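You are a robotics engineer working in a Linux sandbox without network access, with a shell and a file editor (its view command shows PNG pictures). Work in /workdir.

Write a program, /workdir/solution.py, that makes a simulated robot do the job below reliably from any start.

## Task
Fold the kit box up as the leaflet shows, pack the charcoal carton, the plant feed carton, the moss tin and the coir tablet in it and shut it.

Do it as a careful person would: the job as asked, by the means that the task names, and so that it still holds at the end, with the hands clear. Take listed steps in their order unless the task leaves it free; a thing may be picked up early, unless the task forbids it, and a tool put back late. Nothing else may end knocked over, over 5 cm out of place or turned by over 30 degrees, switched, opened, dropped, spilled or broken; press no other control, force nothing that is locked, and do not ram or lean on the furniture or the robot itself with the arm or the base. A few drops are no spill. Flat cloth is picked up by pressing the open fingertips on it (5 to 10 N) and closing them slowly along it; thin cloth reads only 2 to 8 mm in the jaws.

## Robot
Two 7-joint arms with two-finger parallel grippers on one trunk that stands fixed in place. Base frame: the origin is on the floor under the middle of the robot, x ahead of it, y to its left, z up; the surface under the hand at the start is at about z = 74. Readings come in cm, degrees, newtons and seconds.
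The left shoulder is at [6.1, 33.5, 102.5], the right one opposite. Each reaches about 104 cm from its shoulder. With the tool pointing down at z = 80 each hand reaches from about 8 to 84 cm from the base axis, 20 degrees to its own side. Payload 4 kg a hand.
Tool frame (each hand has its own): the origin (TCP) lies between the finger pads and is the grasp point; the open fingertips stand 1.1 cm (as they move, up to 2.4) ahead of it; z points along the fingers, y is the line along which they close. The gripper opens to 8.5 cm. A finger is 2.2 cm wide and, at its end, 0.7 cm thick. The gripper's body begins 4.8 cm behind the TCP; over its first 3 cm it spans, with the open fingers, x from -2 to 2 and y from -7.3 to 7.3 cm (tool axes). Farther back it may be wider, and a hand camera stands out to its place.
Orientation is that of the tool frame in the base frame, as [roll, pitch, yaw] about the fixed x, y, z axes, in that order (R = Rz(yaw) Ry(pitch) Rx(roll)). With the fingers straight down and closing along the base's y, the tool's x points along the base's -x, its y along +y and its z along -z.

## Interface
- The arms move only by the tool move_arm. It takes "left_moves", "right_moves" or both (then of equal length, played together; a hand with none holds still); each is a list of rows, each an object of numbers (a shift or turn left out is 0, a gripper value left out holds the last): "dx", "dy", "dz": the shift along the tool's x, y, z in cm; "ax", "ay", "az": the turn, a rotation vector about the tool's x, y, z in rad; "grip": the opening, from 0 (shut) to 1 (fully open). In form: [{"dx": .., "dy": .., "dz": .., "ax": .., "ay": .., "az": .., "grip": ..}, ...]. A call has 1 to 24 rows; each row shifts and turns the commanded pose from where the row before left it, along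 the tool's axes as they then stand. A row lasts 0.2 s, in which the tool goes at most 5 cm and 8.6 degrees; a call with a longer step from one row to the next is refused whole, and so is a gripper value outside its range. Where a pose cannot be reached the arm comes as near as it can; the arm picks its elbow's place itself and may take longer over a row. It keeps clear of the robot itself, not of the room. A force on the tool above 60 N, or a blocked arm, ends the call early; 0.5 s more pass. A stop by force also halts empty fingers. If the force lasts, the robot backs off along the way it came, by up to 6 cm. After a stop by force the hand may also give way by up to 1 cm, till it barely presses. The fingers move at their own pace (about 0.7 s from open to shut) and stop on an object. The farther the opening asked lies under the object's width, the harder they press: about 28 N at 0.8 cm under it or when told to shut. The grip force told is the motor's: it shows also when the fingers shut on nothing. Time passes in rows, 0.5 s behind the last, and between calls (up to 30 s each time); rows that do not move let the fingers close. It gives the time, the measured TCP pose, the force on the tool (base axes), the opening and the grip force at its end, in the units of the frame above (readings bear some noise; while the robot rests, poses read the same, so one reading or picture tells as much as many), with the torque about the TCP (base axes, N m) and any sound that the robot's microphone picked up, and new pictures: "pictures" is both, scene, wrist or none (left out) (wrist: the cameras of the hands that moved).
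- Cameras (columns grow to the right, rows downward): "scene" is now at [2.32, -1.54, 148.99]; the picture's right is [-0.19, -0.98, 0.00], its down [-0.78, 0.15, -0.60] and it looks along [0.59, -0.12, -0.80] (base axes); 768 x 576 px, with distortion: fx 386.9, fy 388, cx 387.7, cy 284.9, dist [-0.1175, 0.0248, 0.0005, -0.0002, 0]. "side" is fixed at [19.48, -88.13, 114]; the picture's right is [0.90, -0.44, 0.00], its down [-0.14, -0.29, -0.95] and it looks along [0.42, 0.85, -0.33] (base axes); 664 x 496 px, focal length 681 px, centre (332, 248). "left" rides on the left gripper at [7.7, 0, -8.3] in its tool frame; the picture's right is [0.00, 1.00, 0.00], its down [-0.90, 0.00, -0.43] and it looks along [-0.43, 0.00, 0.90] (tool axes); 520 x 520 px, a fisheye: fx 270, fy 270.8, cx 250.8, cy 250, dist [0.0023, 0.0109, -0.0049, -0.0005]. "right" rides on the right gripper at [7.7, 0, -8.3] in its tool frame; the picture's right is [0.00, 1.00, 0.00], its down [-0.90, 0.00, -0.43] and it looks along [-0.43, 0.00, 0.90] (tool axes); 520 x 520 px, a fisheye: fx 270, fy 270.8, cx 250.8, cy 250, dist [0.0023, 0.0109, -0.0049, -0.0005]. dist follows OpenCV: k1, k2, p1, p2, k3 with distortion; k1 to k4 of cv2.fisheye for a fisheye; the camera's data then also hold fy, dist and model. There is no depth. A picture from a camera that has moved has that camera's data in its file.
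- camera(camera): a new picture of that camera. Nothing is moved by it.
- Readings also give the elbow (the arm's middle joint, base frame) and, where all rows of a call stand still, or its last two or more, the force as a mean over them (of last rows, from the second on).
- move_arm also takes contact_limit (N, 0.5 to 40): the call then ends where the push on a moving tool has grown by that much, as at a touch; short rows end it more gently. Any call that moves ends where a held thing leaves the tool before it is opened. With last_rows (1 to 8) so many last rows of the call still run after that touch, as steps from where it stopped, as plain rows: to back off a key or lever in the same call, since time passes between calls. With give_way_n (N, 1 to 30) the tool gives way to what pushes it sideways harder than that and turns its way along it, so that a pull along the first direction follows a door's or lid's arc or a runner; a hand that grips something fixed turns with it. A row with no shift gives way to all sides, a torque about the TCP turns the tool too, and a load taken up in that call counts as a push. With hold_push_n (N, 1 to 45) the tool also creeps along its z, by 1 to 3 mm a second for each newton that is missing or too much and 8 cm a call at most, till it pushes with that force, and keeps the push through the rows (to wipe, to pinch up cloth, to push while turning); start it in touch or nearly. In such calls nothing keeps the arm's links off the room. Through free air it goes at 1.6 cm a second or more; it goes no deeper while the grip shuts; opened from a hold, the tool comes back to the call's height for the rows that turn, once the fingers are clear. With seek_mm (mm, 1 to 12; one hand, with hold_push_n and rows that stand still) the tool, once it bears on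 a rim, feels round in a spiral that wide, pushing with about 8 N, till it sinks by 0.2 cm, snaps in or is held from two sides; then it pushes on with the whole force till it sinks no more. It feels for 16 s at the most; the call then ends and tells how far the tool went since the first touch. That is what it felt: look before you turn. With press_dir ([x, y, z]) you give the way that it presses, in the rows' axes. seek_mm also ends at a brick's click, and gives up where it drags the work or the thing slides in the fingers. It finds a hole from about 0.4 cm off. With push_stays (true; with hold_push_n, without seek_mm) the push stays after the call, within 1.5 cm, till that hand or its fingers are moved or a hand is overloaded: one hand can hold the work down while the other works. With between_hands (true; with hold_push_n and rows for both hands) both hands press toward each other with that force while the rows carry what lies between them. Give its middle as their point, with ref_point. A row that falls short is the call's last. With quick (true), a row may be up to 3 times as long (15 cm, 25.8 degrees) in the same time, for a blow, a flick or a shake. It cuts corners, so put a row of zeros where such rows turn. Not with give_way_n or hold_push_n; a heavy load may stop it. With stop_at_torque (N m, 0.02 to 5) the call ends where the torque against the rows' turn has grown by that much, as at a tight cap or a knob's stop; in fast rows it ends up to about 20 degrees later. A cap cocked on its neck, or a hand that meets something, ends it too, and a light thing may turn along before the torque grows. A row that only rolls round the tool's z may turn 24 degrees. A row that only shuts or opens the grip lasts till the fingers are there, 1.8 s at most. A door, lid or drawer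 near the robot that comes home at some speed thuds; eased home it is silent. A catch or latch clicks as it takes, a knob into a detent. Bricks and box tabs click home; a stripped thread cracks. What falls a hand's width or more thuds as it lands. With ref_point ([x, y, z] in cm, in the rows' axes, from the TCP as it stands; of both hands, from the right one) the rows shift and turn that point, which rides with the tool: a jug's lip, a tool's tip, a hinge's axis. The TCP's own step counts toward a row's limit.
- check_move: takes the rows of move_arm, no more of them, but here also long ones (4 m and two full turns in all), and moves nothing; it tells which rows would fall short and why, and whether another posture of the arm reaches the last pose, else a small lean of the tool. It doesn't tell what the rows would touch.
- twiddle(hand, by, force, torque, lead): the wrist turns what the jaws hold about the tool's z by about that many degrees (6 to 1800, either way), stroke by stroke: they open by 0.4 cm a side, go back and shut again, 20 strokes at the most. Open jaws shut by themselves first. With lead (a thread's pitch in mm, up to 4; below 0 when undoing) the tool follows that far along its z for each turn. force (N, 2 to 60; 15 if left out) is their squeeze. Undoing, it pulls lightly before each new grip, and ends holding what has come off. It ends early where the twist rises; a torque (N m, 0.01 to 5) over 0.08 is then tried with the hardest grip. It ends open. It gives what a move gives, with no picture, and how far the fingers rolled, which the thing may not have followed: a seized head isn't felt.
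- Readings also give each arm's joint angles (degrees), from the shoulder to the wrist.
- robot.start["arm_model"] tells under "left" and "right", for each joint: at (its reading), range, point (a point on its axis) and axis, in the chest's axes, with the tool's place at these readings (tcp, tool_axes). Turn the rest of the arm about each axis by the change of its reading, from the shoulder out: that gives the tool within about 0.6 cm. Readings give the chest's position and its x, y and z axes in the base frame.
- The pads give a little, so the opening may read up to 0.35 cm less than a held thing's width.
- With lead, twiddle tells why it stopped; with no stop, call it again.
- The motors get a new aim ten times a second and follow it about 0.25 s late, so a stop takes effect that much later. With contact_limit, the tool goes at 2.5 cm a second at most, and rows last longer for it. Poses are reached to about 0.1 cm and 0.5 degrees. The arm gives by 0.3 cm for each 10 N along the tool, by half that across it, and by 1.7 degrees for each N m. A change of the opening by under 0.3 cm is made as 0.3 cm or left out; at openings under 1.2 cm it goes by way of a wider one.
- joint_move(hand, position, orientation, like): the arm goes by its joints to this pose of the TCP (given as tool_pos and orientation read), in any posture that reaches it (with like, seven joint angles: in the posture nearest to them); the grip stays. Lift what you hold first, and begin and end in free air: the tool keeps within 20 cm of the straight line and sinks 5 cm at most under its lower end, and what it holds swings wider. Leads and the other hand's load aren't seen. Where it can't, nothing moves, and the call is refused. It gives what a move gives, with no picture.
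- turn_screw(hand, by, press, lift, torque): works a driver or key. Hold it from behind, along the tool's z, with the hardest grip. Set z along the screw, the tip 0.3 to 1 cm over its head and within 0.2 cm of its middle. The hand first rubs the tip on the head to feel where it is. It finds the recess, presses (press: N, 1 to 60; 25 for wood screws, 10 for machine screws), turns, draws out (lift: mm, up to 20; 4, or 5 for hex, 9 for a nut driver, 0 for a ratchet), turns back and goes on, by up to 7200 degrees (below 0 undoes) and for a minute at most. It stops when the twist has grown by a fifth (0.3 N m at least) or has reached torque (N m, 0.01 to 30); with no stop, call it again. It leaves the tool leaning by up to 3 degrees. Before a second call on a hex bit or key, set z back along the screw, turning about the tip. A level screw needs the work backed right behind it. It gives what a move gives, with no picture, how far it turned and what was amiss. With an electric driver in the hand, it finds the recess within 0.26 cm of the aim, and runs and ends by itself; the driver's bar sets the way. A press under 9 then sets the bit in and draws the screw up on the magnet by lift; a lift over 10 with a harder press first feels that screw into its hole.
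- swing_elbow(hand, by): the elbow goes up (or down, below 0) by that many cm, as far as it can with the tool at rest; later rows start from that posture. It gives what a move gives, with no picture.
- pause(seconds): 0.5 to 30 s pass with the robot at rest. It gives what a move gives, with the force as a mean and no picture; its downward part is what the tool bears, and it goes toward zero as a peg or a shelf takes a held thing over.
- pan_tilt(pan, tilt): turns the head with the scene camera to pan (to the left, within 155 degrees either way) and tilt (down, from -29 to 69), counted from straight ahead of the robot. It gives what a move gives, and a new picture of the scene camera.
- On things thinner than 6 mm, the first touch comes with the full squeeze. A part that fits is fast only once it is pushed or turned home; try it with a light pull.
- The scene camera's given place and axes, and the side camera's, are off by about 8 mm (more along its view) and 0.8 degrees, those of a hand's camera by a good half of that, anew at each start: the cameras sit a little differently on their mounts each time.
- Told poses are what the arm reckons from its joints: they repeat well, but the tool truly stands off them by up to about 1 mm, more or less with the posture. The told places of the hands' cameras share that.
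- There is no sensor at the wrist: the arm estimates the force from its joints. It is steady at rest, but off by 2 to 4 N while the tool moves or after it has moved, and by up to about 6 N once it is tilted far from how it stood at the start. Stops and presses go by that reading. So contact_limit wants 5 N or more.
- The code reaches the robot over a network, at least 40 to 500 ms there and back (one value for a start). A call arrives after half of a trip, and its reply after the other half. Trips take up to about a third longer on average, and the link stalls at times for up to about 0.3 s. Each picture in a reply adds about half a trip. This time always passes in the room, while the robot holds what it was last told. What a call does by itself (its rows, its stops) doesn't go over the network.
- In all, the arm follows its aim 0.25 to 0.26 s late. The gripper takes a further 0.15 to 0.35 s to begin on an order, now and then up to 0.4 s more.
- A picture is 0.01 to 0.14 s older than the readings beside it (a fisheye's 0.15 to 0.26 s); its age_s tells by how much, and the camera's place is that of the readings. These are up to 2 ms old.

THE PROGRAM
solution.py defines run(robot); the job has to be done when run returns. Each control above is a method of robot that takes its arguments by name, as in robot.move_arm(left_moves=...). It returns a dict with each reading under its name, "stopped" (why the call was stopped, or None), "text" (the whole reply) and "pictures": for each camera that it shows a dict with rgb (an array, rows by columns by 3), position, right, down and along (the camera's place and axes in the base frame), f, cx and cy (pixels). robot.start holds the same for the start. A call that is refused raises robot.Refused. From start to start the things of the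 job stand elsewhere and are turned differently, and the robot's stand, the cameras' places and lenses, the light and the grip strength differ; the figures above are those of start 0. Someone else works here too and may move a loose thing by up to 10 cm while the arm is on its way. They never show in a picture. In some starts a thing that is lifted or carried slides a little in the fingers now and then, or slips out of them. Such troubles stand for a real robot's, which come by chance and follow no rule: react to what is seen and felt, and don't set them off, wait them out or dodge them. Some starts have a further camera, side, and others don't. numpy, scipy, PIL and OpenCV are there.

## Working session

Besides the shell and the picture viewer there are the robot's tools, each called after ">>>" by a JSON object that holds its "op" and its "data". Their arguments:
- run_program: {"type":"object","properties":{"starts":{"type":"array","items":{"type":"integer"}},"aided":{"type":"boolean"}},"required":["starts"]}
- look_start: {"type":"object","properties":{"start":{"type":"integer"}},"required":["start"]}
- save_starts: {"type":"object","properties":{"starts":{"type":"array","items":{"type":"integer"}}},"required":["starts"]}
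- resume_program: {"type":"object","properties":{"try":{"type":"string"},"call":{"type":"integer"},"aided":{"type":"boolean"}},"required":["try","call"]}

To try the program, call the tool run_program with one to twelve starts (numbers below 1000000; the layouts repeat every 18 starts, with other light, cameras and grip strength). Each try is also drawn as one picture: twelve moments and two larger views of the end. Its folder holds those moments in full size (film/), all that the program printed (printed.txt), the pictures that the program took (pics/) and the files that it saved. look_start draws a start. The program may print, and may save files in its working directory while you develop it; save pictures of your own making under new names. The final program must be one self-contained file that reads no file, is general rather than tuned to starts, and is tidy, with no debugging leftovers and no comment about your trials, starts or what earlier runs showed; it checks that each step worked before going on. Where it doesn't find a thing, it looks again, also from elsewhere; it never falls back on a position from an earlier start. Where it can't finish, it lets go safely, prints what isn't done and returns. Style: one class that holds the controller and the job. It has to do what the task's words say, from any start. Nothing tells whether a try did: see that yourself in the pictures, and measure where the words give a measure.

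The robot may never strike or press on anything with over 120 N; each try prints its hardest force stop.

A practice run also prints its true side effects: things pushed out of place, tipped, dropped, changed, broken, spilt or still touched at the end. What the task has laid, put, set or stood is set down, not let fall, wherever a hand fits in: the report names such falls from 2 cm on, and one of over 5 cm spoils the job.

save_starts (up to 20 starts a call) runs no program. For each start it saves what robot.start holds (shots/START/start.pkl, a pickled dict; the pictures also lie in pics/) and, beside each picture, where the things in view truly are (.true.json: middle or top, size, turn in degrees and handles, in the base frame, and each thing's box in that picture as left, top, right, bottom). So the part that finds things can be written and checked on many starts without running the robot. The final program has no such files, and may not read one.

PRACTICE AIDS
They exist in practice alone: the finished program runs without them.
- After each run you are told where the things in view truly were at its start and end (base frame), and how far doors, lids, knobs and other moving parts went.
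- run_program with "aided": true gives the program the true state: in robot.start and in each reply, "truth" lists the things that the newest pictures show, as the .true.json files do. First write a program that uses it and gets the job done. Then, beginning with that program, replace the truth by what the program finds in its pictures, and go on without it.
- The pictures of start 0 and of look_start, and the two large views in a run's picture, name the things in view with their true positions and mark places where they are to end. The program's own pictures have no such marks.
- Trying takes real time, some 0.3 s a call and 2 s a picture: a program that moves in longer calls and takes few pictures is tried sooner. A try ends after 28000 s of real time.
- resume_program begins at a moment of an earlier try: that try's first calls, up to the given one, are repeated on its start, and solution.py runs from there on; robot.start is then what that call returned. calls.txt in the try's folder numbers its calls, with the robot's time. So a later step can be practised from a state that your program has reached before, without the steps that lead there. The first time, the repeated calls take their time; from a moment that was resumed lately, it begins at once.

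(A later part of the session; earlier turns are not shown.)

>>> {"op": "run_program", "data": {"starts": [50,69,79,55,57,58,59,64,66,67,71,72], "aided": true}}

```text
start 50: the program ran to its end; ended at 824 s after 384 calls; force stops 0; side effects: none; picture: runs/036_start50/film.png
truly, at the start (base frame, cm): kit box middle [63.3, 7.8, 74.1], turned -1.0 degrees; charcoal carton middle [62.1, -23.7, 75.0], turned -157.0 degrees; kit box inside top [63.3, 7.9, 74.3], turned -1.0 degrees; plant feed carton middle [45.8, -29.0, 75.0], turned -140.0 degrees; moss tin middle [40.9, -16.2, 75.0], turned -166.0 degrees; coir tablet middle [70.8, -20.8, 74.9], turned 39.0 degrees; kit box left side middle [52.6, 8.0, 74.1], turned to -0.0 degrees (shut 90.0, open 0.0); kit box left back ear middle [52.8, 19.2, 74.1], turned to 0.0 degrees (shut 90.0, open 0.0); kit box left front ear middle [52.3, -3.3, 74.1], turned to -0.0 degrees (shut 90.0, open 0.0); kit box inner wall middle [62.9, -9.2, 74.1], turned to -0.0 degrees (shut 90.0, open 0.0); kit box wall top middle [63.0, -6.4, 74.1], turned to -0.0 degrees (shut 90.0, open 0.0); kit box back wall middle [63.5, 19.0, 74.1], turned to -0.0 degrees (shut 90.0, open 0.0); kit box front wall middle [63.0, -3.5, 74.1], turned to -0.0 degrees (shut 90.0, open 0.0); kit box left lid wing middle [54.1, 30.2, 74.1], turned to 0.0 degrees (shut 90.0, open 0.0); kit box lid middle [63.8, 29.7, 74.1], turned to 0.0 degrees (shut 90.0, open 0.0); kit box right side middle [74.0, 7.5, 74.1], turned to -0.0 degrees (shut 90.0, open 0.0)
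truly, at the end (base frame, cm): kit box middle [57.6, 6.8, 74.1], turned -1.0 degrees; charcoal carton middle [54.2, 3.6, 75.3], turned -91.0 degrees; kit box inside top [57.6, 7.0, 74.3], turned -1.0 degrees; plant feed carton middle [61.5, 9.9, 75.3], turned -91.0 degrees; moss tin middle [54.7, 10.7, 75.3], turned -137.0 degrees; coir tablet middle [60.7, 3.0, 75.2], turned 68.0 degrees; kit box wall top middle [57.5, -1.5, 79.2], turned to 91.7 degrees (shut 90.0, open 0.0); kit box left front ear middle [52.3, -1.5, 76.7], turned to 89.6 degrees (shut 90.0, open 0.0); kit box lid flap middle [57.5, -0.7, 77.2], turned to 87.3 degrees (shut 90.0, open 0.0); kit box front wall middle [57.5, -1.9, 76.7], turned to 89.4 degrees (shut 90.0, open 0.0); kit box left back ear middle [52.5, 15.2, 76.7], turned to 89.5 degrees (shut 90.0, open 0.0); kit box inner wall middle [57.5, -1.2, 76.7], turned to 87.5 degrees (shut 90.0, open 0.0); kit box back wall middle [57.8, 15.6, 76.7], turned to 87.5 degrees (shut 90.0, open 0.0); kit box lid middle [57.7, 7.5, 79.3], turned to 92.3 degrees (shut 90.0, open 0.0); kit box right front ear middle [62.8, -1.6, 76.7], turned to 89.6 degrees (shut 90.0, open 0.0); kit box left lid wing middle [50.0, 7.3, 77.3], turned to 91.6 degrees (shut 90.0, open 0.0)
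truly, parts that move: kit box left side turns from 90 (shut) to 0 (open) degrees: -0 at the start, -0 to 157.8 on the way, 89.8 at the end; kit box left back ear turns from 90 (shut) to 0 (open) degrees: 0 at the start, -68.4 to 147.1 on the way, 89.5 at the end; kit box left front ear turns from 90 (shut) to 0 (open) degrees: -0 at the start, -68.4 to 145.2 on the way, 89.6 at the end; kit box inner wall turns from 90 (shut) to 0 (open) degrees: -0 at the start, -0 to 99.4 on the way, 87.5 at the end; kit box wall top turns from 90 (shut) to 0 (open) degrees: -0 at the start, -0 to 97.8 on the way, 91.7 at the end; kit box back wall turns from 90 (shut) to 0 (open) degrees: -0 at the start, -2.1 to 90.5 on the way, 87.5 at the end; kit box front wall turns from 90 (shut) to 0 (open) degrees: -0 at the start, -0 to 90.5 on the way, 89.4 at the end; kit box left lid wing turns from 90 (shut) to 0 (open) degrees: 0 at the start, -0.3 to 155.6 on the way, 91.6 at the end
The box is folded, packed and shut.

start 69: the program ran to its end; ended at 992 s after 428 calls; force stops 0; side effects: none; picture: runs/036_start69/film.png
truly, at the start (base frame, cm): kit box middle [50.7, 19.9, 74.1], turned 41.0 degrees; charcoal carton middle [65.9, -18.5, 75.0], turned -12.0 degrees; kit box inside top [50.6, 20.1, 74.3], turned 41.0 degrees; plant feed carton middle [64.8, -2.3, 75.0], turned 97.0 degrees; moss tin middle [51.9, -6.1, 75.0], turned 68.0 degrees; coir tablet middle [43.9, -12.7, 74.9], turned 28.0 degrees; kit box back wall middle [43.3, 28.4, 74.1], turned to -0.0 degrees (shut 90.0, open 0.0); kit box right side middle [58.8, 27.0, 74.1], turned to -0.0 degrees (shut 90.0, open 0.0); kit box right back ear middle [51.4, 35.4, 74.1], turned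 to 0.0 degrees (shut 90.0, open 0.0); kit box left side middle [42.6, 12.9, 74.1], turned to 0.0 degrees (shut 90.0, open 0.0); kit box left back ear middle [35.3, 21.3, 74.1], turned to 0.0 degrees (shut 90.0, open 0.0); kit box front wall middle [58.1, 11.5, 74.1], turned to -0.0 degrees (shut 90.0, open 0.0); kit box lid middle [36.3, 36.5, 74.1], turned to -0.0 degrees (shut 90.0, open 0.0); kit box right front ear middle [66.2, 18.5, 74.1], turned to -0.0 degrees (shut 90.0, open 0.0); kit box wall top middle [60.0, 9.3, 74.1], turned to -0.0 degrees (shut 90.0, open 0.0); kit box left front ear middle [50.0, 4.4, 74.1], turned to -0.0 degrees (shut 90.0, open 0.0)
truly, at the end (base frame, cm): kit box middle [48.1, 9.2, 74.1], turned -1.0 degrees; charcoal carton middle [44.6, 6.4, 75.3], turned 89.0 degrees; kit box inside top [48.1, 9.4, 74.3], turned -1.0 degrees; plant feed carton middle [52.0, 12.5, 75.3], turned 89.0 degrees; moss tin middle [45.2, 13.4, 75.3], turned 97.0 degrees; coir tablet middle [51.3, 5.5, 75.2], turned 57.0 degrees; kit box lid flap middle [48.3, 22.8, 94.9], turned to 70.1 degrees (shut 90.0, open 0.0); kit box left lid wing middle [40.7, 21.2, 86.5], turned to 93.5 degrees (shut 90.0, open 0.0); kit box lid middle [48.3, 23.0, 85.8], turned to 33.6 degrees (shut 90.0, open 0.0); kit box right lid wing middle [55.8, 21.1, 86.5], turned to 93.8 degrees (shut 90.0, open 0.0); kit box wall top middle [48.0, 0.9, 79.2], turned to 93.1 degrees (shut 90.0, open 0.0); kit box left front ear middle [42.8, 1.0, 76.7], turned to 89.6 degrees (shut 90.0, open 0.0); kit box left back ear middle [42.9, 17.8, 76.7], turned to 86.4 degrees (shut 90.0, open 0.0); kit box front wall middle [48.0, 0.6, 76.7], turned to 89.5 degrees (shut 90.0, open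 0.0); kit box inner wall middle [48.0, 1.3, 76.7], turned to 86.1 degrees (shut 90.0, open 0.0); kit box back wall middle [48.2, 19.7, 76.0], turned to 45.5 degrees (shut 90.0, open 0.0)
truly, parts that move: kit box back wall turns from 90 (shut) to 0 (open) degrees: -0 at the start, -0.3 to 90.6 on the way, 45.5 at the end; kit box right side turns from 90 (shut) to 0 (open) degrees: -0 at the start, -0 to 158.9 on the way, 89.7 at the end; kit box right back ear turns from 90 (shut) to 0 (open) degrees: 0 at the start, -71.8 to 145.2 on the way, 86.5 at the end; kit box left side turns from 90 (shut) to 0 (open) degrees: 0 at the start, 0 to 158.3 on the way, 89.6 at the end; kit box left back ear turns from 90 (shut) to 0 (open) degrees: 0 at the start, -70.1 to 145 on the way, 86.4 at the end; kit box front wall turns from 90 (shut) to 0 (open) degrees: -0 at the start, -0 to 90.6 on the way, 89.5 at the end; kit box lid turns from 90 (shut) to 0 (open) degrees: -0 at the start, -1.3 to 66.9 on the way, 33.6 at the end; kit box right front ear turns from 90 (shut) to 0 (open) degrees: -0 at the start, -71.9 to 144 on the way, 89.6 at the end
shut the box: the right hand met something
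shut the box: a pose is out of reach
shut the box: a pose is out of reach
shut the box: a pose is out of reach
shut the box: a pose is out of reach
shut the box: a pose is out of reach
Not done: shut the box

start 79: the program ran to its end; ended at 893 s after 442 calls; force stops 0; side effects: none; picture: runs/036_start79/film.png
truly, at the start (base frame, cm): kit box middle [55.5, 25.0, 74.1], turned 0.0 degrees; charcoal carton middle [44.6, -13.7, 75.0], turned -70.0 degrees; kit box inside top [55.5, 25.2, 74.3], turned 0.0 degrees; plant feed carton middle [56.6, -2.4, 75.0], turned 177.0 degrees; moss tin middle [45.8, -1.8, 75.0], turned 27.0 degrees; coir tablet middle [65.0, -5.0, 74.9], turned 113.0 degrees; kit box left side middle [44.8, 25.1, 74.1], turned to -0.0 degrees (shut 90.0, open 0.0); kit box left back ear middle [44.9, 36.2, 74.1], turned to 0.0 degrees (shut 90.0, open 0.0); kit box back wall middle [55.6, 36.2, 74.1], turned to -0.0 degrees (shut 90.0, open 0.0); kit box inner wall middle [55.4, 8.0, 74.1], turned to -0.0 degrees (shut 90.0, open 0.0); kit box left front ear middle [44.7, 13.8, 74.1], turned to -0.0 degrees (shut 90.0, open 0.0); kit box left lid wing middle [46.0, 47.3, 74.1], turned to 0.0 degrees (shut 90.0, open 0.0); kit box wall top middle [55.4, 10.9, 74.1], turned to -0.0 degrees (shut 90.0, open 0.0); kit box front wall middle [55.4, 13.8, 74.1], turned to -0.0 degrees (shut 90.0, open 0.0); kit box lid middle [55.7, 46.9, 74.1], turned to 0.0 degrees (shut 90.0, open 0.0); kit box right side middle [66.2, 24.9, 74.1], turned to -0.0 degrees (shut 90.0, open 0.0)
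truly, at the end (base frame, cm): kit box middle [48.8, 14.1, 74.1], turned 0.0 degrees; charcoal carton middle [45.3, 10.9, 75.3], turned -90.0 degrees; kit box inside top [48.8, 14.3, 74.3], turned 0.0 degrees; plant feed carton middle [52.8, 17.3, 75.3], turned 91.0 degrees; moss tin middle [45.8, 18.1, 75.3], turned 61.0 degrees; coir tablet middle [52.0, 10.3, 75.2], turned 143.0 degrees; kit box wall top middle [48.8, 5.8, 79.3], turned to 89.6 degrees (shut 90.0, open 0.0); kit box left front ear middle [43.6, 5.8, 76.7], turned to 89.6 degrees (shut 90.0, open 0.0); kit box lid flap middle [48.8, 6.6, 77.1], turned to 88.1 degrees (shut 90.0, open 0.0); kit box front wall middle [48.8, 5.4, 76.7], turned to 89.4 degrees (shut 90.0, open 0.0); kit box inner wall middle [48.8, 6.2, 76.7], turned to 89.6 degrees (shut 90.0, open 0.0); kit box left back ear middle [43.4, 22.4, 76.7], turned to 89.5 degrees (shut 90.0, open 0.0); kit box back wall middle [48.7, 22.9, 76.7], turned to 88.4 degrees (shut 90.0, open 0.0); kit box lid middle [48.7, 14.8, 79.2], turned to 91.8 degrees (shut 90.0, open 0.0); kit box right front ear middle [54.1, 5.8, 76.7], turned to 89.6 degrees (shut 90.0, open 0.0); kit box left lid wing middle [41.1, 14.4, 77.2], turned to 92.4 degrees (shut 90.0, open 0.0)
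truly, parts that move: kit box left side turns from 90 (shut) to 0 (open) degrees: -0 at the start, -0 to 157.9 on the way, 89.6 at the end; kit box left back ear turns from 90 (shut) to 0 (open) degrees: 0 at the start, -68.7 to 145.3 on the way, 89.5 at the end; kit box back wall turns from 90 (shut) to 0 (open) degrees: -0 at the start, -0 to 90.5 on the way, 88.4 at the end; kit box inner wall turns from 90 (shut) to 0 (open) degrees: -0 at the start, -0 to 109.7 on the way, 89.6 at the end; kit box left front ear turns from 90 (shut) to 0 (open) degrees: -0 at the start, -68.7 to 143.8 on the way, 89.6 at the end; kit box left lid wing turns from 90 (shut) to 0 (open) degrees: 0 at the start, -0.9 to 157.2 on the way, 92.4 at the end; kit box wall top turns from 90 (shut) to 0 (open) degrees: -0 at the start, -0 to 97.6 on the way, 89.6 at the end; kit box front wall turns from 90 (shut) to 0 (open) degrees: -0 at the start, -0 to 90.6 on the way, 89.4 at the end
pack the plant feed carton: stopped in row 12 (right hand): the held thing left the tool; the commanded pose is now the measured one
The box is folded, packed and shut.

start 55: the program ran to its end; ended at 772 s after 385 calls; force stops 0; side effects: none; picture: runs/036_start55/film.png
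truly, at the start (base frame, cm): kit box middle [46.3, 15.3, 74.1], turned 35.0 degrees; charcoal carton middle [67.4, -10.9, 75.0], turned -102.0 degrees; kit box inside top [46.2, 15.4, 74.3], turned 35.0 degrees; plant feed carton middle [41.7, -9.6, 75.0], turned -171.0 degrees; moss tin middle [55.4, -9.4, 75.0], turned -172.0 degrees; coir tablet middle [57.0, -18.6, 74.9], turned -7.0 degrees; kit box right side middle [55.1, 21.4, 74.1], turned to -0.0 degrees (shut 90.0, open 0.0); kit box right back ear middle [48.7, 30.6, 74.1], turned to 0.0 degrees (shut 90.0, open 0.0); kit box back wall middle [39.9, 24.5, 74.1], turned to -0.0 degrees (shut 90.0, open 0.0); kit box right front ear middle [61.5, 12.1, 74.1], turned to -0.0 degrees (shut 90.0, open 0.0); kit box right lid wing middle [41.6, 39.1, 74.1], turned to 0.0 degrees (shut 90.0, open 0.0); kit box front wall middle [52.7, 6.1, 74.1], turned to -0.0 degrees (shut 90.0, open 0.0); kit box left side middle [37.5, 9.2, 74.1], turned to -0.0 degrees (shut 90.0, open 0.0); kit box lid middle [33.8, 33.3, 74.1], turned to -0.0 degrees (shut 90.0, open 0.0); kit box left back ear middle [31.2, 18.4, 74.1], turned to 0.0 degrees (shut 90.0, open 0.0); kit box left front ear middle [44.0, -0.1, 74.1], turned to -0.0 degrees (shut 90.0, open 0.0)
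truly, at the end (base frame, cm): kit box middle [48.1, 15.0, 74.1], turned 1.0 degrees; charcoal carton middle [44.7, 11.8, 75.3], turned -89.0 degrees; kit box inside top [48.1, 15.2, 74.3], turned 1.0 degrees; plant feed carton middle [51.9, 18.0, 75.3], turned -90.0 degrees; moss tin middle [45.2, 18.8, 75.3], turned -141.0 degrees; coir tablet middle [51.3, 11.3, 75.2], turned 25.0 degrees; kit box wall top middle [48.2, 6.7, 79.3], turned to 89.8 degrees (shut 90.0, open 0.0); kit box left front ear middle [42.9, 6.6, 76.7], turned to 89.6 degrees (shut 90.0, open 0.0); kit box lid flap middle [48.2, 7.5, 77.1], turned to 87.0 degrees (shut 90.0, open 0.0); kit box front wall middle [48.2, 6.3, 76.7], turned to 89.4 degrees (shut 90.0, open 0.0); kit box left back ear middle [42.6, 23.3, 76.7], turned to 89.5 degrees (shut 90.0, open 0.0); kit box inner wall middle [48.2, 7.0, 76.7], turned to 89.4 degrees (shut 90.0, open 0.0); kit box back wall middle [47.9, 23.8, 76.7], turned to 87.5 degrees (shut 90.0, open 0.0); kit box right front ear middle [53.4, 6.7, 76.7], turned to 89.6 degrees (shut 90.0, open 0.0); kit box lid middle [48.0, 15.7, 79.2], turned to 92.7 degrees (shut 90.0, open 0.0); kit box left lid wing middle [40.5, 15.3, 77.2], turned to 93.0 degrees (shut 90.0, open 0.0)
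truly, parts that move: kit box right side turns from 90 (shut) to 0 (open) degrees: -0 at the start, -0 to 159.1 on the way, 89.4 at the end; kit box right back ear turns from 90 (shut) to 0 (open) degrees: 0 at the start, -72.5 to 148.2 on the way, 89.4 at the end; kit box back wall turns from 90 (shut) to 0 (open) degrees: -0 at the start, -0.3 to 90.5 on the way, 87.5 at the end; kit box right front ear turns from 90 (shut) to 0 (open) degrees: -0 at the start, -72.5 to 141.7 on the way, 89.6 at the end; kit box right lid wing turns from 90 (shut) to 0 (open) degrees: 0 at the start, 0 to 159.2 on the way, 93.3 at the end; kit box front wall turns from 90 (shut) to 0 (open) degrees: -0 at the start, -0 to 90.6 on the way, 89.4 at the end; kit box left side turns from 90 (shut) to 0 (open) degrees: -0 at the start, -0 to 157 on the way, 89.8 at the end; kit box lid turns from 90 (shut) to 0 (open) degrees: -0 at the start, -1.9 to 92.7 on the way, 92.7 at the end
The box is folded, packed and shut.

start 57: the program ran to its end; ended at 922 s after 433 calls; force stops 0; side effects: none; picture: runs/036_start57/film.png
truly, at the start (base frame, cm): kit box middle [55.6, 9.9, 74.1], turned 23.0 degrees; charcoal carton middle [62.9, -17.8, 75.0], turned 38.0 degrees; kit box inside top [55.5, 10.1, 74.3], turned 23.0 degrees; plant feed carton middle [87.6, -9.9, 75.0], turned 43.0 degrees; moss tin middle [44.7, -14.8, 75.0], turned 146.0 degrees; coir tablet middle [53.7, -11.7, 74.9], turned -13.0 degrees; kit box back wall middle [51.1, 20.2, 74.1], turned to -0.0 degrees (shut 90.0, open 0.0); kit box lid middle [46.9, 30.0, 74.1], turned to -0.0 degrees (shut 90.0, open 0.0); kit box left back ear middle [41.3, 15.9, 74.1], turned to 0.0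 degrees (shut 90.0, open 0.0); kit box right back ear middle [61.0, 24.4, 74.1], turned to 0.0 degrees (shut 90.0, open 0.0); kit box left lid wing middle [37.9, 26.5, 74.1], turned to 0.0 degrees (shut 90.0, open 0.0); kit box right lid wing middle [55.6, 34.2, 74.1], turned to 0.0 degrees (shut 90.0, open 0.0); kit box left side middle [45.8, 5.6, 74.1], turned to -0.0 degrees (shut 90.0, open 0.0); kit box lid flap middle [42.8, 39.4, 74.1], turned to 0.0 degrees (shut 90.0, open 0.0); kit box right side middle [65.4, 14.2, 74.1], turned to -0.0 degrees (shut 90.0, open 0.0); kit box left front ear middle [50.2, -4.7, 74.1], turned to -0.0 degrees (shut 90.0, open 0.0)
truly, at the end (base frame, cm): kit box middle [53.3, 9.2, 74.1], turned 1.0 degrees; charcoal carton middle [50.0, 6.0, 75.3], turned 91.0 degrees; kit box inside top [53.3, 9.4, 74.3], turned 1.0 degrees; plant feed carton middle [57.3, 12.5, 75.3], turned 91.0 degrees; moss tin middle [50.3, 13.2, 75.3], turned 179.0 degrees; coir tablet middle [56.6, 5.5, 75.2], turned 18.0 degrees; kit box wall top middle [53.5, 0.9, 79.2], turned to 90.8 degrees (shut 90.0, open 0.0); kit box left front ear middle [48.2, 0.8, 76.7], turned to 89.6 degrees (shut 90.0, open 0.0); kit box lid flap middle [53.5, 1.7, 77.4], turned to 88.0 degrees (shut 90.0, open 0.0); kit box front wall middle [53.5, 0.6, 76.7], turned to 89.4 degrees (shut 90.0, open 0.0); kit box inner wall middle [53.5, 1.3, 76.7], turned to 88.4 degrees (shut 90.0, open 0.0); kit box left back ear middle [47.9, 17.5, 76.7], turned to 89.4 degrees (shut 90.0, open 0.0); kit box back wall middle [53.2, 18.0, 76.7], turned to 87.5 degrees (shut 90.0, open 0.0); kit box lid middle [53.3, 10.0, 79.4], turned to 91.6 degrees (shut 90.0, open 0.0);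 kit box right front ear middle [58.7, 1.0, 76.7], turned to 89.6 degrees (shut 90.0, open 0.0); kit box left lid wing middle [45.7, 9.5, 77.4], turned to 92.4 degrees (shut 90.0, open 0.0)
truly, parts that move: kit box back wall turns from 90 (shut) to 0 (open) degrees: -0 at the start, -0 to 90.5 on the way, 87.5 at the end; kit box lid turns from 90 (shut) to 0 (open) degrees: -0 at the start, -3 to 91.6 on the way, 91.6 at the end; kit box left back ear turns from 90 (shut) to 0 (open) degrees: 0 at the start, -70.4 to 144 on the way, 89.4 at the end; kit box right back ear turns from 90 (shut) to 0 (open) degrees: 0 at the start, -74.1 to 145.4 on the way, 89.6 at the end; kit box left lid wing turns from 90 (shut) to 0 (open) degrees: 0 at the start, -0.7 to 156.7 on the way, 92.4 at the end; kit box right lid wing turns from 90 (shut) to 0 (open) degrees: 0 at the start, 0 to 157.9 on the way, 92.7 at the end; kit box left side turns from 90 (shut) to 0 (open) degrees: -0 at the start, -0 to 158.4 on the way, 89.6 at the end; kit box lid flap turns from 90 (shut) to 0 (open) degrees: 0 at the start, 0 to 137.9 on the way, 88 at the end
pack the moss tin: the fingers did not close on the moss tin alone
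The box is folded, packed and shut.

start 58: the program ran to its end; ended at 958 s after 437 calls; force stops 0; side effects: none; picture: runs/036_start58/film.png
truly, at the start (base frame, cm): kit box middle [57.5, 10.0, 74.1], turned 17.0 degrees; charcoal carton middle [66.3, -16.1, 75.0], turned 176.0 degrees; kit box inside top [57.4, 10.2, 74.3], turned 17.0 degrees; plant feed carton middle [81.5, -8.0, 75.0], turned 154.0 degrees; moss tin middle [51.6, -18.7, 75.0], turned 3.0 degrees; coir tablet middle [89.8, -9.5, 74.9], turned 18.0 degrees; kit box back wall middle [54.2, 20.7, 74.1], turned to -0.0 degrees (shut 90.0, open 0.0); kit box left back ear middle [44.0, 17.5, 74.1], turned to 0.0 degrees (shut 90.0, open 0.0); kit box left side middle [47.2, 6.9, 74.1], turned to -0.0 degrees (shut 90.0, open 0.0); kit box lid middle [51.0, 31.0, 74.1], turned to 0.0 degrees (shut 90.0, open 0.0); kit box right back ear middle [64.4, 23.8, 74.1], turned to 0.0 degrees (shut 90.0, open 0.0); kit box left lid wing middle [41.7, 28.4, 74.1], turned to 0.0 degrees (shut 90.0, open 0.0); kit box right side middle [67.7, 13.1, 74.1], turned to -0.0 degrees (shut 90.0, open 0.0); kit box right lid wing middle [60.2, 34.1, 74.1], turned to 0.0 degrees (shut 90.0, open 0.0); kit box front wall middle [60.8, -0.7, 74.1], turned to -0.0 degrees (shut 90.0, open 0.0); kit box left front ear middle [50.5, -3.9, 74.1], turned to -0.0 degrees (shut 90.0, open 0.0)
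truly, at the end (base frame, cm): kit box middle [57.9, 1.8, 74.1], turned 3.0 degrees; charcoal carton middle [54.7, -1.4, 75.3], turned -86.0 degrees; kit box inside top [57.9, 1.9, 74.3], turned 3.0 degrees; plant feed carton middle [61.5, 5.3, 75.3], turned -87.0 degrees; moss tin middle [54.6, 5.9, 75.3], turned 36.0 degrees; coir tablet middle [61.2, -1.6, 75.2], turned 67.0 degrees; kit box lid flap middle [57.2, 14.9, 94.9], turned to 73.5 degrees (shut 90.0, open 0.0); kit box left lid wing middle [49.6, 13.0, 86.6], turned to 92.0 degrees (shut 90.0, open 0.0); kit box lid middle [57.2, 15.3, 85.9], turned to 32.7 degrees (shut 90.0, open 0.0); kit box right lid wing middle [64.8, 13.9, 86.6], turned to 93.9 degrees (shut 90.0, open 0.0); kit box wall top middle [58.4, -6.6, 79.2], turned to 91.3 degrees (shut 90.0, open 0.0); kit box left front ear middle [53.1, -6.9, 76.7], turned to 89.6 degrees (shut 90.0, open 0.0); kit box left back ear middle [52.1, 9.9, 76.7], turned to 86.8 degrees (shut 90.0, open 0.0); kit box front wall middle [58.4, -6.9, 76.7], turned to 89.4 degrees (shut 90.0, open 0.0); kit box inner wall middle [58.3, -6.2, 76.7], turned to 87.9 degrees (shut 90.0, open 0.0); kit box back wall middle [57.3, 12.2, 76.0], turned to 46.9 degrees (shut 90.0, open 0.0)
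truly, parts that move: kit box back wall turns from 90 (shut) to 0 (open) degrees: -0 at the start, -0.3 to 90.5 on the way, 46.9 at the end; kit box left back ear turns from 90 (shut) to 0 (open) degrees: 0 at the start, -69.5 to 147.2 on the way, 86.8 at the end; kit box left side turns from 90 (shut) to 0 (open) degrees: -0 at the start, -0 to 158.1 on the way, 89.9 at the end; kit box lid turns from 90 (shut) to 0 (open) degrees: 0 at the start, -2 to 65.1 on the way, 32.7 at the end; kit box right back ear turns from 90 (shut) to 0 (open) degrees: 0 at the start, -73 to 146.2 on the way, 86.7 at the end; kit box left lid wing turns from 90 (shut) to 0 (open) degrees: 0 at the start, -0.2 to 155.6 on the way, 92 at the end; kit box right side turns from 90 (shut) to 0 (open) degrees: -0 at the start, -0 to 159.2 on the way, 89.8 at the end; kit box right lid wing turns from 90 (shut) to 0 (open) degrees: 0 at the start, 0 to 158.8 on the way, 93.9 at the end
shut the box: the right hand met something
shut the box: a pose is out of reach
shut the box: a pose is out of reach
shut the box: a pose is out of reach
shut the box: a pose is out of reach
shut the box: a pose is out of reach
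Not done: shut the box

start 59: the program ran to its end; ended at 859 s after 390 calls; force stops 0; side effects: none; picture: runs/036_start59/film.png
truly, at the start (base frame, cm): kit box middle [58.6, 12.8, 74.1], turned 30.0 degrees; charcoal carton middle [75.4, -6.6, 75.0], turned -40.0 degrees; kit box inside top [58.6, 12.9, 74.3], turned 30.0 degrees; plant feed carton middle [61.0, -21.3, 75.0], turned -71.0 degrees; moss tin middle [49.6, -18.2, 75.0], turned 15.0 degrees; coir tablet middle [83.0, -26.6, 74.9], turned 110.0 degrees; kit box back wall middle [53.0, 22.5, 74.1], turned to -0.0 degrees (shut 90.0, open 0.0); kit box left side middle [49.4, 7.4, 74.1], turned to 0.0 degrees (shut 90.0, open 0.0); kit box left back ear middle [43.8, 17.1, 74.1], turned to 0.0 degrees (shut 90.0, open 0.0); kit box right side middle [67.9, 18.2, 74.1], turned to -0.0 degrees (shut 90.0, open 0.0); kit box right back ear middle [62.3, 27.8, 74.1], turned to 0.0 degrees (shut 90.0, open 0.0); kit box front wall middle [64.3, 3.1, 74.1], turned to -0.0 degrees (shut 90.0, open 0.0); kit box lid middle [47.6, 31.8, 74.1], turned to -0.0 degrees (shut 90.0, open 0.0); kit box left front ear middle [55.0, -2.3, 74.1], turned to -0.0 degrees (shut 90.0, open 0.0); kit box left lid wing middle [39.1, 27.2, 74.1], turned to 0.0 degrees (shut 90.0, open 0.0); kit box wall top middle [65.7, 0.6, 74.1], turned to -0.0 degrees (shut 90.0, open 0.0)
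truly, at the end (base frame, cm): kit box middle [55.7, 7.7, 74.1], turned 0.0 degrees; charcoal carton middle [52.5, 4.5, 75.3], turned 90.0 degrees; kit box inside top [55.7, 7.8, 74.3], turned 0.0 degrees; plant feed carton middle [59.6, 10.8, 75.3], turned -90.0 degrees; moss tin middle [52.9, 11.5, 75.3], turned 45.0 degrees; coir tablet middle [59.0, 3.9, 75.2], turned -159.0 degrees; kit box wall top middle [55.7, -0.7, 79.3], turned to 89.7 degrees (shut 90.0, open 0.0); kit box left front ear middle [50.5, -0.7, 76.7], turned to 89.6 degrees (shut 90.0, open 0.0); kit box lid flap middle [55.7, 0.1, 77.1], turned to 87.2 degrees (shut 90.0, open 0.0); kit box front wall middle [55.7, -1.0, 76.7], turned to 89.4 degrees (shut 90.0, open 0.0); kit box left back ear middle [50.4, 16.0, 76.7], turned to 89.5 degrees (shut 90.0, open 0.0); kit box inner wall middle [55.7, -0.3, 76.7], turned to 89.5 degrees (shut 90.0, open 0.0); kit box back wall middle [55.7, 16.4, 76.7], turned to 87.5 degrees (shut 90.0, open 0.0); kit box lid middle [55.7, 8.4, 79.2], turned to 92.5 degrees (shut 90.0, open 0.0); kit box right front ear middle [61.0, -0.7, 76.7], turned to 89.6 degrees (shut 90.0, open 0.0); kit box left lid wing middle [48.1, 8.0, 77.3], turned to 92.9 degrees (shut 90.0, open 0.0)
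truly, parts that move: kit box back wall turns from 90 (shut) to 0 (open) degrees: -0 at the start, -0.1 to 90.5 on the way, 87.5 at the end; kit box left side turns from 90 (shut) to 0 (open) degrees: 0 at the start, 0 to 158.2 on the way, 89.9 at the end; kit box left back ear turns from 90 (shut) to 0 (open) degrees: 0 at the start, -69.7 to 146.5 on the way, 89.5 at the end; kit box right side turns from 90 (shut) to 0 (open) degrees: -0 at the start, -0 to 159.1 on the way, 89.7 at the end; kit box right back ear turns from 90 (shut) to 0 (open) degrees: 0 at the start, -72.7 to 146.1 on the way, 89.4 at the end; kit box front wall turns from 90 (shut) to 0 (open) degrees: -0 at the start, -0 to 90.5 on the way, 89.4 at the end; kit box lid turns from 90 (shut) to 0 (open) degrees: -0 at the start, -1.3 to 92.5 on the way, 92.5 at the end; kit box left front ear turns from 90 (shut) to 0 (open) degrees: -0 at the start, -69.8 to 145.2 on the way, 89.6 at the end
The box is folded, packed and shut.

start 64: the program ran to its end; ended at 868 s after 429 calls; force stops 0; side effects: none; picture: runs/036_start64/film.png
truly, at the start (base frame, cm): kit box middle [60.4, 10.7, 74.1], turned -6.0 degrees; charcoal carton middle [60.4, -23.7, 75.0], turned 156.0 degrees; kit box inside top [60.4, 10.8, 74.3], turned -6.0 degrees; plant feed carton middle [80.3, -8.0, 75.0], turned 67.0 degrees; moss tin middle [53.4, -14.8, 75.0], turned -36.0 degrees; coir tablet middle [71.2, -17.0, 74.9], turned 14.0 degrees; kit box left side middle [49.8, 11.7, 74.1], turned to -0.0 degrees (shut 90.0, open 0.0); kit box left back ear middle [50.9, 22.8, 74.1], turned to 0.0 degrees (shut 90.0, open 0.0); kit box back wall middle [61.5, 21.8, 74.1], turned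 to -0.0 degrees (shut 90.0, open 0.0); kit box left front ear middle [48.7, 0.5, 74.1], turned to -0.0 degrees (shut 90.0, open 0.0); kit box left lid wing middle [52.9, 33.7, 74.1], turned to 0.0 degrees (shut 90.0, open 0.0); kit box front wall middle [59.3, -0.5, 74.1], turned to -0.0 degrees (shut 90.0, open 0.0); kit box lid middle [62.6, 32.5, 74.1], turned to 0.0 degrees (shut 90.0, open 0.0); kit box right side middle [71.1, 9.6, 74.1], turned to -0.0 degrees (shut 90.0, open 0.0); kit box right back ear middle [72.2, 20.7, 74.1], turned to 0.0 degrees (shut 90.0, open 0.0); kit box wall top middle [59.0, -3.4, 74.1], turned to -0.0 degrees (shut 90.0, open 0.0)
truly, at the end (base frame, cm): kit box middle [58.7, 2.1, 74.1], turned 0.0 degrees; charcoal carton middle [55.1, -0.9, 75.3], turned -91.0 degrees; kit box inside top [58.7, 2.3, 74.3], turned 0.0 degrees; plant feed carton middle [62.4, 5.2, 75.3], turned 89.0 degrees; moss tin middle [55.8, 6.0, 75.3], turned -10.0 degrees; coir tablet middle [61.8, -1.6, 75.2], turned 44.0 degrees; kit box wall top middle [58.6, -6.2, 79.2], turned to 91.4 degrees (shut 90.0, open 0.0); kit box lid flap middle [58.6, -5.4, 77.8], turned to 89.0 degrees (shut 90.0, open 0.0); kit box left front ear middle [53.4, -6.2, 76.7], turned to 89.6 degrees (shut 90.0, open 0.0); kit box front wall middle [58.6, -6.6, 76.7], turned to 89.4 degrees (shut 90.0, open 0.0); kit box inner wall middle [58.6, -5.9, 76.7], turned to 87.8 degrees (shut 90.0, open 0.0); kit box lid middle [58.7, 2.9, 79.6], turned to 90.3 degrees (shut 90.0, open 0.0); kit box left back ear middle [53.4, 10.5, 76.7], turned to 89.4 degrees (shut 90.0, open 0.0); kit box left lid wing middle [51.1, 2.5, 77.6], turned to 92.8 degrees (shut 90.0, open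 0.0); kit box back wall middle [58.7, 10.9, 76.7], turned to 87.4 degrees (shut 90.0, open 0.0); kit box right front ear middle [63.9, -6.3, 76.7], turned to 89.6 degrees (shut 90.0, open 0.0)
truly, parts that move: kit box left side turns from 90 (shut) to 0 (open) degrees: -0 at the start, -0 to 157.8 on the way, 89.8 at the end; kit box left back ear turns from 90 (shut) to 0 (open) degrees: 0 at the start, -68.4 to 145.8 on the way, 89.4 at the end; kit box back wall turns from 90 (shut) to 0 (open) degrees: -0 at the start, -0.1 to 90.5 on the way, 87.4 at the end; kit box left front ear turns from 90 (shut) to 0 (open) degrees: -0 at the start, -68.5 to 145.7 on the way, 89.6 at the end; kit box left lid wing turns from 90 (shut) to 0 (open) degrees: 0 at the start, -0.2 to 157.4 on the way, 92.8 at the end; kit box front wall turns from 90 (shut) to 0 (open) degrees: -0 at the start, -0 to 90.5 on the way, 89.4 at the end; kit box lid turns from 90 (shut) to 0 (open) degrees: 0 at the start, -1.4 to 90.8 on the way, 90.3 at the end; kit box right side turns from 90 (shut) to 0 (open) degrees: -0 at the start, -0 to 158.8 on the way, 89.4 at the end
fold the near front ear: the right hand met something
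The box is folded, packed and shut.

start 66: the program ran to its end; ended at 827 s after 392 calls; force stops 0; side effects: none; picture: runs/036_start66/film.png
truly, at the start (base frame, cm): kit box middle [65.1, 9.0, 74.1], turned 26.0 degrees; charcoal carton middle [55.9, -33.6, 75.0], turned -17.0 degrees; kit box inside top [65.0, 9.2, 74.3], turned 26.0 degrees; plant feed carton middle [70.1, -23.4, 75.0], turned -102.0 degrees; moss tin middle [52.9, -25.3, 75.0], turned -100.0 degrees; coir tablet middle [76.2, -14.3, 74.9], turned 162.0 degrees; kit box left back ear middle [50.5, 14.3, 74.1], turned to 0.0 degrees (shut 90.0, open 0.0); kit box back wall middle [60.1, 19.1, 74.1], turned to -0.0 degrees (shut 90.0, open 0.0); kit box left side middle [55.5, 4.3, 74.1], turned to -0.0 degrees (shut 90.0, open 0.0); kit box left lid wing middle [46.5, 24.7, 74.1], turned to 0.0 degrees (shut 90.0, open 0.0); kit box lid middle [55.3, 28.7, 74.1], turned to 0.0 degrees (shut 90.0, open 0.0); kit box right back ear middle [69.7, 23.8, 74.1], turned to 0.0 degrees (shut 90.0, open 0.0); kit box left front ear middle [60.5, -5.8, 74.1], turned to -0.0 degrees (shut 90.0, open 0.0); kit box right side middle [74.7, 13.8, 74.1], turned to -0.0 degrees (shut 90.0, open 0.0); kit box right lid wing middle [63.8, 33.3, 74.1], turned to 0.0 degrees (shut 90.0, open 0.0); kit box front wall middle [70.1, -1.0, 74.1], turned to -0.0 degrees (shut 90.0, open 0.0)
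truly, at the end (base frame, cm): kit box middle [57.4, 5.3, 74.1], turned 0.0 degrees; charcoal carton middle [54.1, 2.2, 75.3], turned 90.0 degrees; kit box inside top [57.4, 5.5, 74.3], turned 0.0 degrees; plant feed carton middle [61.5, 7.9, 75.3], turned -90.0 degrees; moss tin middle [54.5, 9.5, 75.3], turned -70.0 degrees; coir tablet middle [60.5, 1.5, 75.2], turned -169.0 degrees; kit box wall top middle [57.5, -3.0, 79.3], turned to 89.4 degrees (shut 90.0, open 0.0); kit box left front ear middle [52.2, -3.0, 76.7], turned to 89.6 degrees (shut 90.0, open 0.0); kit box lid flap middle [57.5, -2.2, 77.3], turned to 87.5 degrees (shut 90.0, open 0.0); kit box left back ear middle [52.1, 13.7, 76.7], turned to 89.5 degrees (shut 90.0, open 0.0); kit box front wall middle [57.5, -3.3, 76.7], turned to 89.4 degrees (shut 90.0, open 0.0); kit box inner wall middle [57.5, -2.6, 76.7], turned to 89.8 degrees (shut 90.0, open 0.0); kit box back wall middle [57.4, 14.1, 76.7], turned to 87.5 degrees (shut 90.0, open 0.0); kit box lid middle [57.4, 6.1, 79.3], turned to 92.1 degrees (shut 90.0, open 0.0); kit box right front ear middle [62.7, -3.0, 76.7], turned to 89.6 degrees (shut 90.0, open 0.0); kit box left lid wing middle [49.8, 5.7, 77.3], turned to 92.1 degrees (shut 90.0, open 0.0)
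truly, parts that move: kit box left back ear turns from 90 (shut) to 0 (open) degrees: 0 at the start, -70.6 to 146.7 on the way, 89.5 at the end; kit box back wall turns from 90 (shut) to 0 (open) degrees: -0 at the start, -0 to 90.5 on the way, 87.5 at the end; kit box left side turns from 90 (shut) to 0 (open) degrees: -0 at the start, -0.1 to 158.5 on the way, 89.9 at the end; kit box left lid wing turns from 90 (shut) to 0 (open) degrees: 0 at the start, -1.3 to 157 on the way, 92.1 at the end; kit box lid turns from 90 (shut) to 0 (open) degrees: 0 at the start, -5.1 to 92.1 on the way, 92.1 at the end; kit box right back ear turns from 90 (shut) to 0 (open) degrees: 0 at the start, -73.4 to 145.3 on the way, 89.4 at the end; kit box left front ear turns from 90 (shut) to 0 (open) degrees: -0 at the start, -70.7 to 145.4 on the way, 89.6 at the end; kit box right side turns from 90 (shut) to 0 (open) degrees: -0 at the start, -0 to 159.4 on the way, 89.8 at the end
pack the plant feed carton: stopped in row 24 (right hand): the held thing left the tool; the commanded pose is now the measured one
The box is folded, packed and shut.

start 67: the program ran to its end; ended at 873 s after 432 calls; force stops 0; side effects: none; picture: runs/036_start67/film.png
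truly, at the start (base frame, cm): kit box middle [54.5, 15.7, 74.1], turned -3.0 degrees; charcoal carton middle [72.1, -4.1, 75.0], turned 16.0 degrees; kit box inside top [54.5, 15.9, 74.3], turned -3.0 degrees; plant feed carton middle [67.1, -15.9, 75.0], turned -9.0 degrees; moss tin middle [56.2, -18.7, 75.0], turned 169.0 degrees; coir tablet middle [52.1, -10.2, 74.9], turned -31.0 degrees; kit box left side middle [43.8, 16.3, 74.1], turned to -0.0 degrees (shut 90.0, open 0.0); kit box back wall middle [55.0, 27.0, 74.1], turned to -0.0 degrees (shut 90.0, open 0.0); kit box left back ear middle [44.4, 27.5, 74.1], turned to 0.0 degrees (shut 90.0, open 0.0); kit box right side middle [65.2, 15.2, 74.1], turned to -0.0 degrees (shut 90.0, open 0.0); kit box front wall middle [53.9, 4.5, 74.1], turned to -0.0 degrees (shut 90.0, open 0.0); kit box left front ear middle [43.2, 5.1, 74.1], turned to -0.0 degrees (shut 90.0, open 0.0); kit box right back ear middle [65.7, 26.4, 74.1], turned to 0.0 degrees (shut 90.0, open 0.0); kit box wall top middle [53.8, 1.6, 74.1], turned to -0.0 degrees (shut 90.0, open 0.0); kit box lid middle [55.6, 37.6, 74.1], turned to 0.0 degrees (shut 90.0, open 0.0); kit box left lid wing middle [45.9, 38.5, 74.1], turned to 0.0 degrees (shut 90.0, open 0.0)
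truly, at the end (base frame, cm): kit box middle [53.8, 10.1, 74.1], turned 3.0 degrees; charcoal carton middle [50.6, 6.7, 75.3], turned 93.0 degrees; kit box inside top [53.8, 10.3, 74.3], turned 3.0 degrees; plant feed carton middle [57.7, 13.2, 75.3], turned 93.0 degrees; moss tin middle [50.7, 13.7, 75.3], turned -159.0 degrees; coir tablet middle [57.3, 6.4, 75.2], turned 1.0 degrees; kit box wall top middle [54.2, 1.8, 79.2], turned to 92.0 degrees (shut 90.0, open 0.0); kit box left front ear middle [48.9, 1.6, 76.7], turned to 89.6 degrees (shut 90.0, open 0.0); kit box lid flap middle [54.1, 2.6, 77.1], turned to 87.1 degrees (shut 90.0, open 0.0); kit box front wall middle [54.2, 1.5, 76.7], turned to 89.4 degrees (shut 90.0, open 0.0); kit box left back ear middle [48.1, 18.2, 76.7], turned to 89.4 degrees (shut 90.0, open 0.0); kit box inner wall middle [54.1, 2.2, 76.7], turned to 87.2 degrees (shut 90.0, open 0.0); kit box back wall middle [53.4, 18.9, 76.7], turned to 87.5 degrees (shut 90.0, open 0.0); kit box lid middle [53.8, 10.8, 79.2], turned to 92.5 degrees (shut 90.0, open 0.0); kit box right front ear middle [59.4, 2.0, 76.7], turned to 89.6 degrees (shut 90.0, open 0.0); kit box left lid wing middle [46.1, 10.2, 77.3], turned to 92.0 degrees (shut 90.0, open 0.0)
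truly, parts that move: kit box left side turns from 90 (shut) to 0 (open) degrees: -0 at the start, -0 to 155.7 on the way, 89.4 at the end; kit box back wall turns from 90 (shut) to 0 (open) degrees: -0 at the start, -0.3 to 90.6 on the way, 87.5 at the end; kit box left back ear turns from 90 (shut) to 0 (open) degrees: 0 at the start, -61.4 to 144.3 on the way, 89.4 at the end; kit box right side turns from 90 (shut) to 0 (open) degrees: -0 at the start, -0 to 158.4 on the way, 89.6 at the end; kit box front wall turns from 90 (shut) to 0 (open) degrees: -0 at the start, -0 to 90.5 on the way, 89.4 at the end; kit box left front ear turns from 90 (shut) to 0 (open) degrees: -0 at the start, -61.5 to 144 on the way, 89.6 at the end; kit box right back ear turns from 90 (shut) to 0 (open) degrees: 0 at the start, -70.3 to 144.9 on the way, 89.4 at the end; kit box wall top turns from 90 (shut) to 0 (open) degrees: -0 at the start, -0 to 97.5 on the way, 92 at the end
pack the plant feed carton: stopped in row 11 (right hand): the held thing left the tool; the commanded pose is now the measured one
The box is folded, packed and shut.

start 71: the program ran to its end; ended at 950 s after 386 calls; force stops 0; side effects: none; picture: runs/036_start71/film.png
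truly, at the start (base frame, cm): kit box middle [49.1, 15.1, 74.1], turned 8.0 degrees; charcoal carton middle [59.8, -13.7, 75.0], turned 36.0 degrees; kit box inside top [49.1, 15.3, 74.3], turned 8.0 degrees; plant feed carton middle [77.6, -6.1, 75.0], turned 6.0 degrees; moss tin middle [49.4, -11.2, 75.0], turned 169.0 degrees; coir tablet middle [69.0, -2.2, 74.9], turned 23.0 degrees; kit box back wall middle [47.5, 26.3, 74.1], turned to -0.0 degrees (shut 90.0, open 0.0); kit box right side middle [59.7, 16.7, 74.1], turned to -0.0 degrees (shut 90.0, open 0.0); kit box right back ear middle [58.1, 27.7, 74.1], turned to 0.0 degrees (shut 90.0, open 0.0); kit box left side middle [38.5, 13.6, 74.1], turned to -0.0 degrees (shut 90.0, open 0.0); kit box left back ear middle [36.9, 24.7, 74.1], turned to 0.0 degrees (shut 90.0, open 0.0); kit box front wall middle [50.7, 4.0, 74.1], turned to -0.0 degrees (shut 90.0, open 0.0); kit box lid middle [46.0, 36.9, 74.1], turned to 0.0 degrees (shut 90.0, open 0.0); kit box right front ear middle [61.3, 5.5, 74.1], turned to -0.0 degrees (shut 90.0, open 0.0); kit box wall top middle [51.1, 1.2, 74.1], turned to -0.0 degrees (shut 90.0, open 0.0); kit box right lid wing middle [55.5, 38.6, 74.1], turned to 0.0 degrees (shut 90.0, open 0.0)
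truly, at the end (base frame, cm): kit box middle [50.1, 13.4, 74.1], turned 0.0 degrees; charcoal carton middle [46.6, 10.3, 75.3], turned 90.0 degrees; kit box inside top [50.1, 13.6, 74.3], turned 0.0 degrees; plant feed carton middle [54.1, 16.4, 75.3], turned 90.0 degrees; moss tin middle [47.2, 17.4, 75.3], turned -161.0 degrees; coir tablet middle [53.4, 9.6, 75.2], turned 52.0 degrees; kit box wall top middle [50.1, 5.1, 79.2], turned to 91.8 degrees (shut 90.0, open 0.0); kit box left front ear middle [44.9, 5.1, 76.7], turned to 89.6 degrees (shut 90.0, open 0.0); kit box front wall middle [50.1, 4.8, 76.7], turned to 89.4 degrees (shut 90.0, open 0.0); kit box lid flap middle [50.1, 5.9, 77.0], turned to 86.9 degrees (shut 90.0, open 0.0); kit box inner wall middle [50.1, 5.5, 76.7], turned to 87.4 degrees (shut 90.0, open 0.0); kit box left back ear middle [44.8, 21.8, 76.7], turned to 89.5 degrees (shut 90.0, open 0.0); kit box back wall middle [50.1, 22.2, 76.7], turned to 87.6 degrees (shut 90.0, open 0.0); kit box lid middle [50.1, 14.2, 79.2], turned to 92.8 degrees (shut 90.0, open 0.0); kit box right front ear middle [55.4, 5.1, 76.7], turned to 89.6 degrees (shut 90.0, open 0.0); kit box left lid wing middle [42.6, 13.8, 77.2], turned to 93.3 degrees (shut 90.0, open 0.0)
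truly, parts that move: kit box back wall turns from 90 (shut) to 0 (open) degrees: -0 at the start, -0 to 90.5 on the way, 87.6 at the end; kit box right side turns from 90 (shut) to 0 (open) degrees: -0 at the start, -0 to 158.1 on the way, 89.5 at the end; kit box right back ear turns from 90 (shut) to 0 (open) degrees: 0 at the start, -69.3 to 146.7 on the way, 89.4 at the end; kit box left side turns from 90 (shut) to 0 (open) degrees: -0 at the start, -0 to 155.3 on the way, 89.8 at the end; kit box left back ear turns from 90 (shut) to 0 (open) degrees: 0 at the start, -60.2 to 145.8 on the way, 89.5 at the end; kit box front wall turns from 90 (shut) to 0 (open) degrees: -0 at the start, -0 to 90.5 on the way, 89.4 at the end; kit box lid turns from 90 (shut) to 0 (open) degrees: 0 at the start, -1.5 to 92.8 on the way, 92.8 at the end; kit box right front ear turns from 90 (shut) to 0 (open) degrees: -0 at the start, -69.4 to 143 on the way, 89.6 at the end
The box is folded, packed and shut.

start 72: the program ran to its end; ended at 809 s after 382 calls; force stops 0; side effects: none; picture: runs/036_start72/film.png
truly, at the start (base frame, cm): kit box middle [55.3, 7.0, 74.1], turned 22.0 degrees; charcoal carton middle [59.9, -23.4, 75.0], turned 27.0 degrees; kit box inside top [55.2, 7.1, 74.3], turned 22.0 degrees; plant feed carton middle [75.6, -32.4, 75.0], turned -162.0 degrees; moss tin middle [47.5, -23.6, 75.0], turned -102.0 degrees; coir tablet middle [54.0, -34.2, 74.9], turned -148.0 degrees; kit box left side middle [45.4, 2.9, 74.1], turned to -0.0 degrees (shut 90.0, open 0.0); kit box left back ear middle [41.2, 13.3, 74.1], turned to 0.0 degrees (shut 90.0, open 0.0); kit box left front ear middle [49.6, -7.5, 74.1],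 turned to -0.0 degrees (shut 90.0, open 0.0); kit box back wall middle [51.0, 17.4, 74.1], turned to -0.0 degrees (shut 90.0, open 0.0); kit box left lid wing middle [37.9, 23.9, 74.1], turned to 0.0 degrees (shut 90.0, open 0.0); kit box front wall middle [59.5, -3.4, 74.1], turned to -0.0 degrees (shut 90.0, open 0.0); kit box wall top middle [60.6, -6.1, 74.1], turned to -0.0 degrees (shut 90.0, open 0.0); kit box inner wall middle [61.7, -8.7, 74.1], turned to -0.0 degrees (shut 90.0, open 0.0); kit box lid middle [47.0, 27.3, 74.1], turned to 0.0 degrees (shut 90.0, open 0.0); kit box right side middle [65.2, 11.0, 74.1], turned to -0.0 degrees (shut 90.0, open 0.0)
truly, at the end (base frame, cm): kit box middle [53.2, 5.0, 74.1], turned 3.0 degrees; charcoal carton middle [49.9, 1.7, 75.3], turned 93.0 degrees; kit box inside top [53.2, 5.1, 74.3], turned 3.0 degrees; plant feed carton middle [57.0, 8.3, 75.3], turned -86.0 degrees; moss tin middle [50.0, 8.6, 75.3], turned -69.0 degrees; coir tablet middle [56.6, 1.4, 75.2], turned -115.0 degrees; kit box wall top middle [53.6, -3.4, 79.2], turned to 91.0 degrees (shut 90.0, open 0.0); kit box left front ear middle [48.4, -3.7, 76.7], turned to 89.6 degrees (shut 90.0, open 0.0); kit box lid flap middle [53.6, -2.6, 77.1], turned to 87.2 degrees (shut 90.0, open 0.0); kit box front wall middle [53.7, -3.7, 76.7], turned to 89.4 degrees (shut 90.0, open 0.0); kit box inner wall middle [53.6, -3.0, 76.7], turned to 88.2 degrees (shut 90.0, open 0.0); kit box left back ear middle [47.4, 13.0, 76.7], turned to 89.5 degrees (shut 90.0, open 0.0); kit box back wall middle [52.7, 13.7, 76.7], turned to 87.5 degrees (shut 90.0, open 0.0); kit box lid middle [53.1, 5.7, 79.2], turned to 92.5 degrees (shut 90.0, open 0.0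); kit box right front ear middle [58.9, -3.1, 76.7], turned to 89.6 degrees (shut 90.0, open 0.0); kit box left lid wing middle [45.5, 4.9, 77.3], turned to 92.0 degrees (shut 90.0, open 0.0)
truly, parts that move: kit box left side turns from 90 (shut) to 0 (open) degrees: -0 at the start, -0 to 158.2 on the way, 89.9 at the end; kit box left back ear turns from 90 (shut) to 0 (open) degrees: 0 at the start, -69.9 to 147.8 on the way, 89.5 at the end; kit box left front ear turns from 90 (shut) to 0 (open) degrees: -0 at the start, -69.9 to 142.9 on the way, 89.6 at the end; kit box back wall turns from 90 (shut) to 0 (open) degrees: -0 at the start, -2 to 90.5 on the way, 87.5 at the end; kit box left lid wing turns from 90 (shut) to 0 (open) degrees: 0 at the start, -0.4 to 156.3 on the way, 92 at the end; kit box front wall turns from 90 (shut) to 0 (open) degrees: -0 at the start, -0 to 90.5 on the way, 89.4 at the end; kit box wall top turns from 90 (shut) to 0 (open) degrees: -0 at the start, -0 to 97.9 on the way, 91 at the end; kit box inner wall turns from 90 (shut) to 0 (open) degrees: -0 at the start, -0 to 108.9 on the way, 88.2 at the end
The box is folded, packed and shut.
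```

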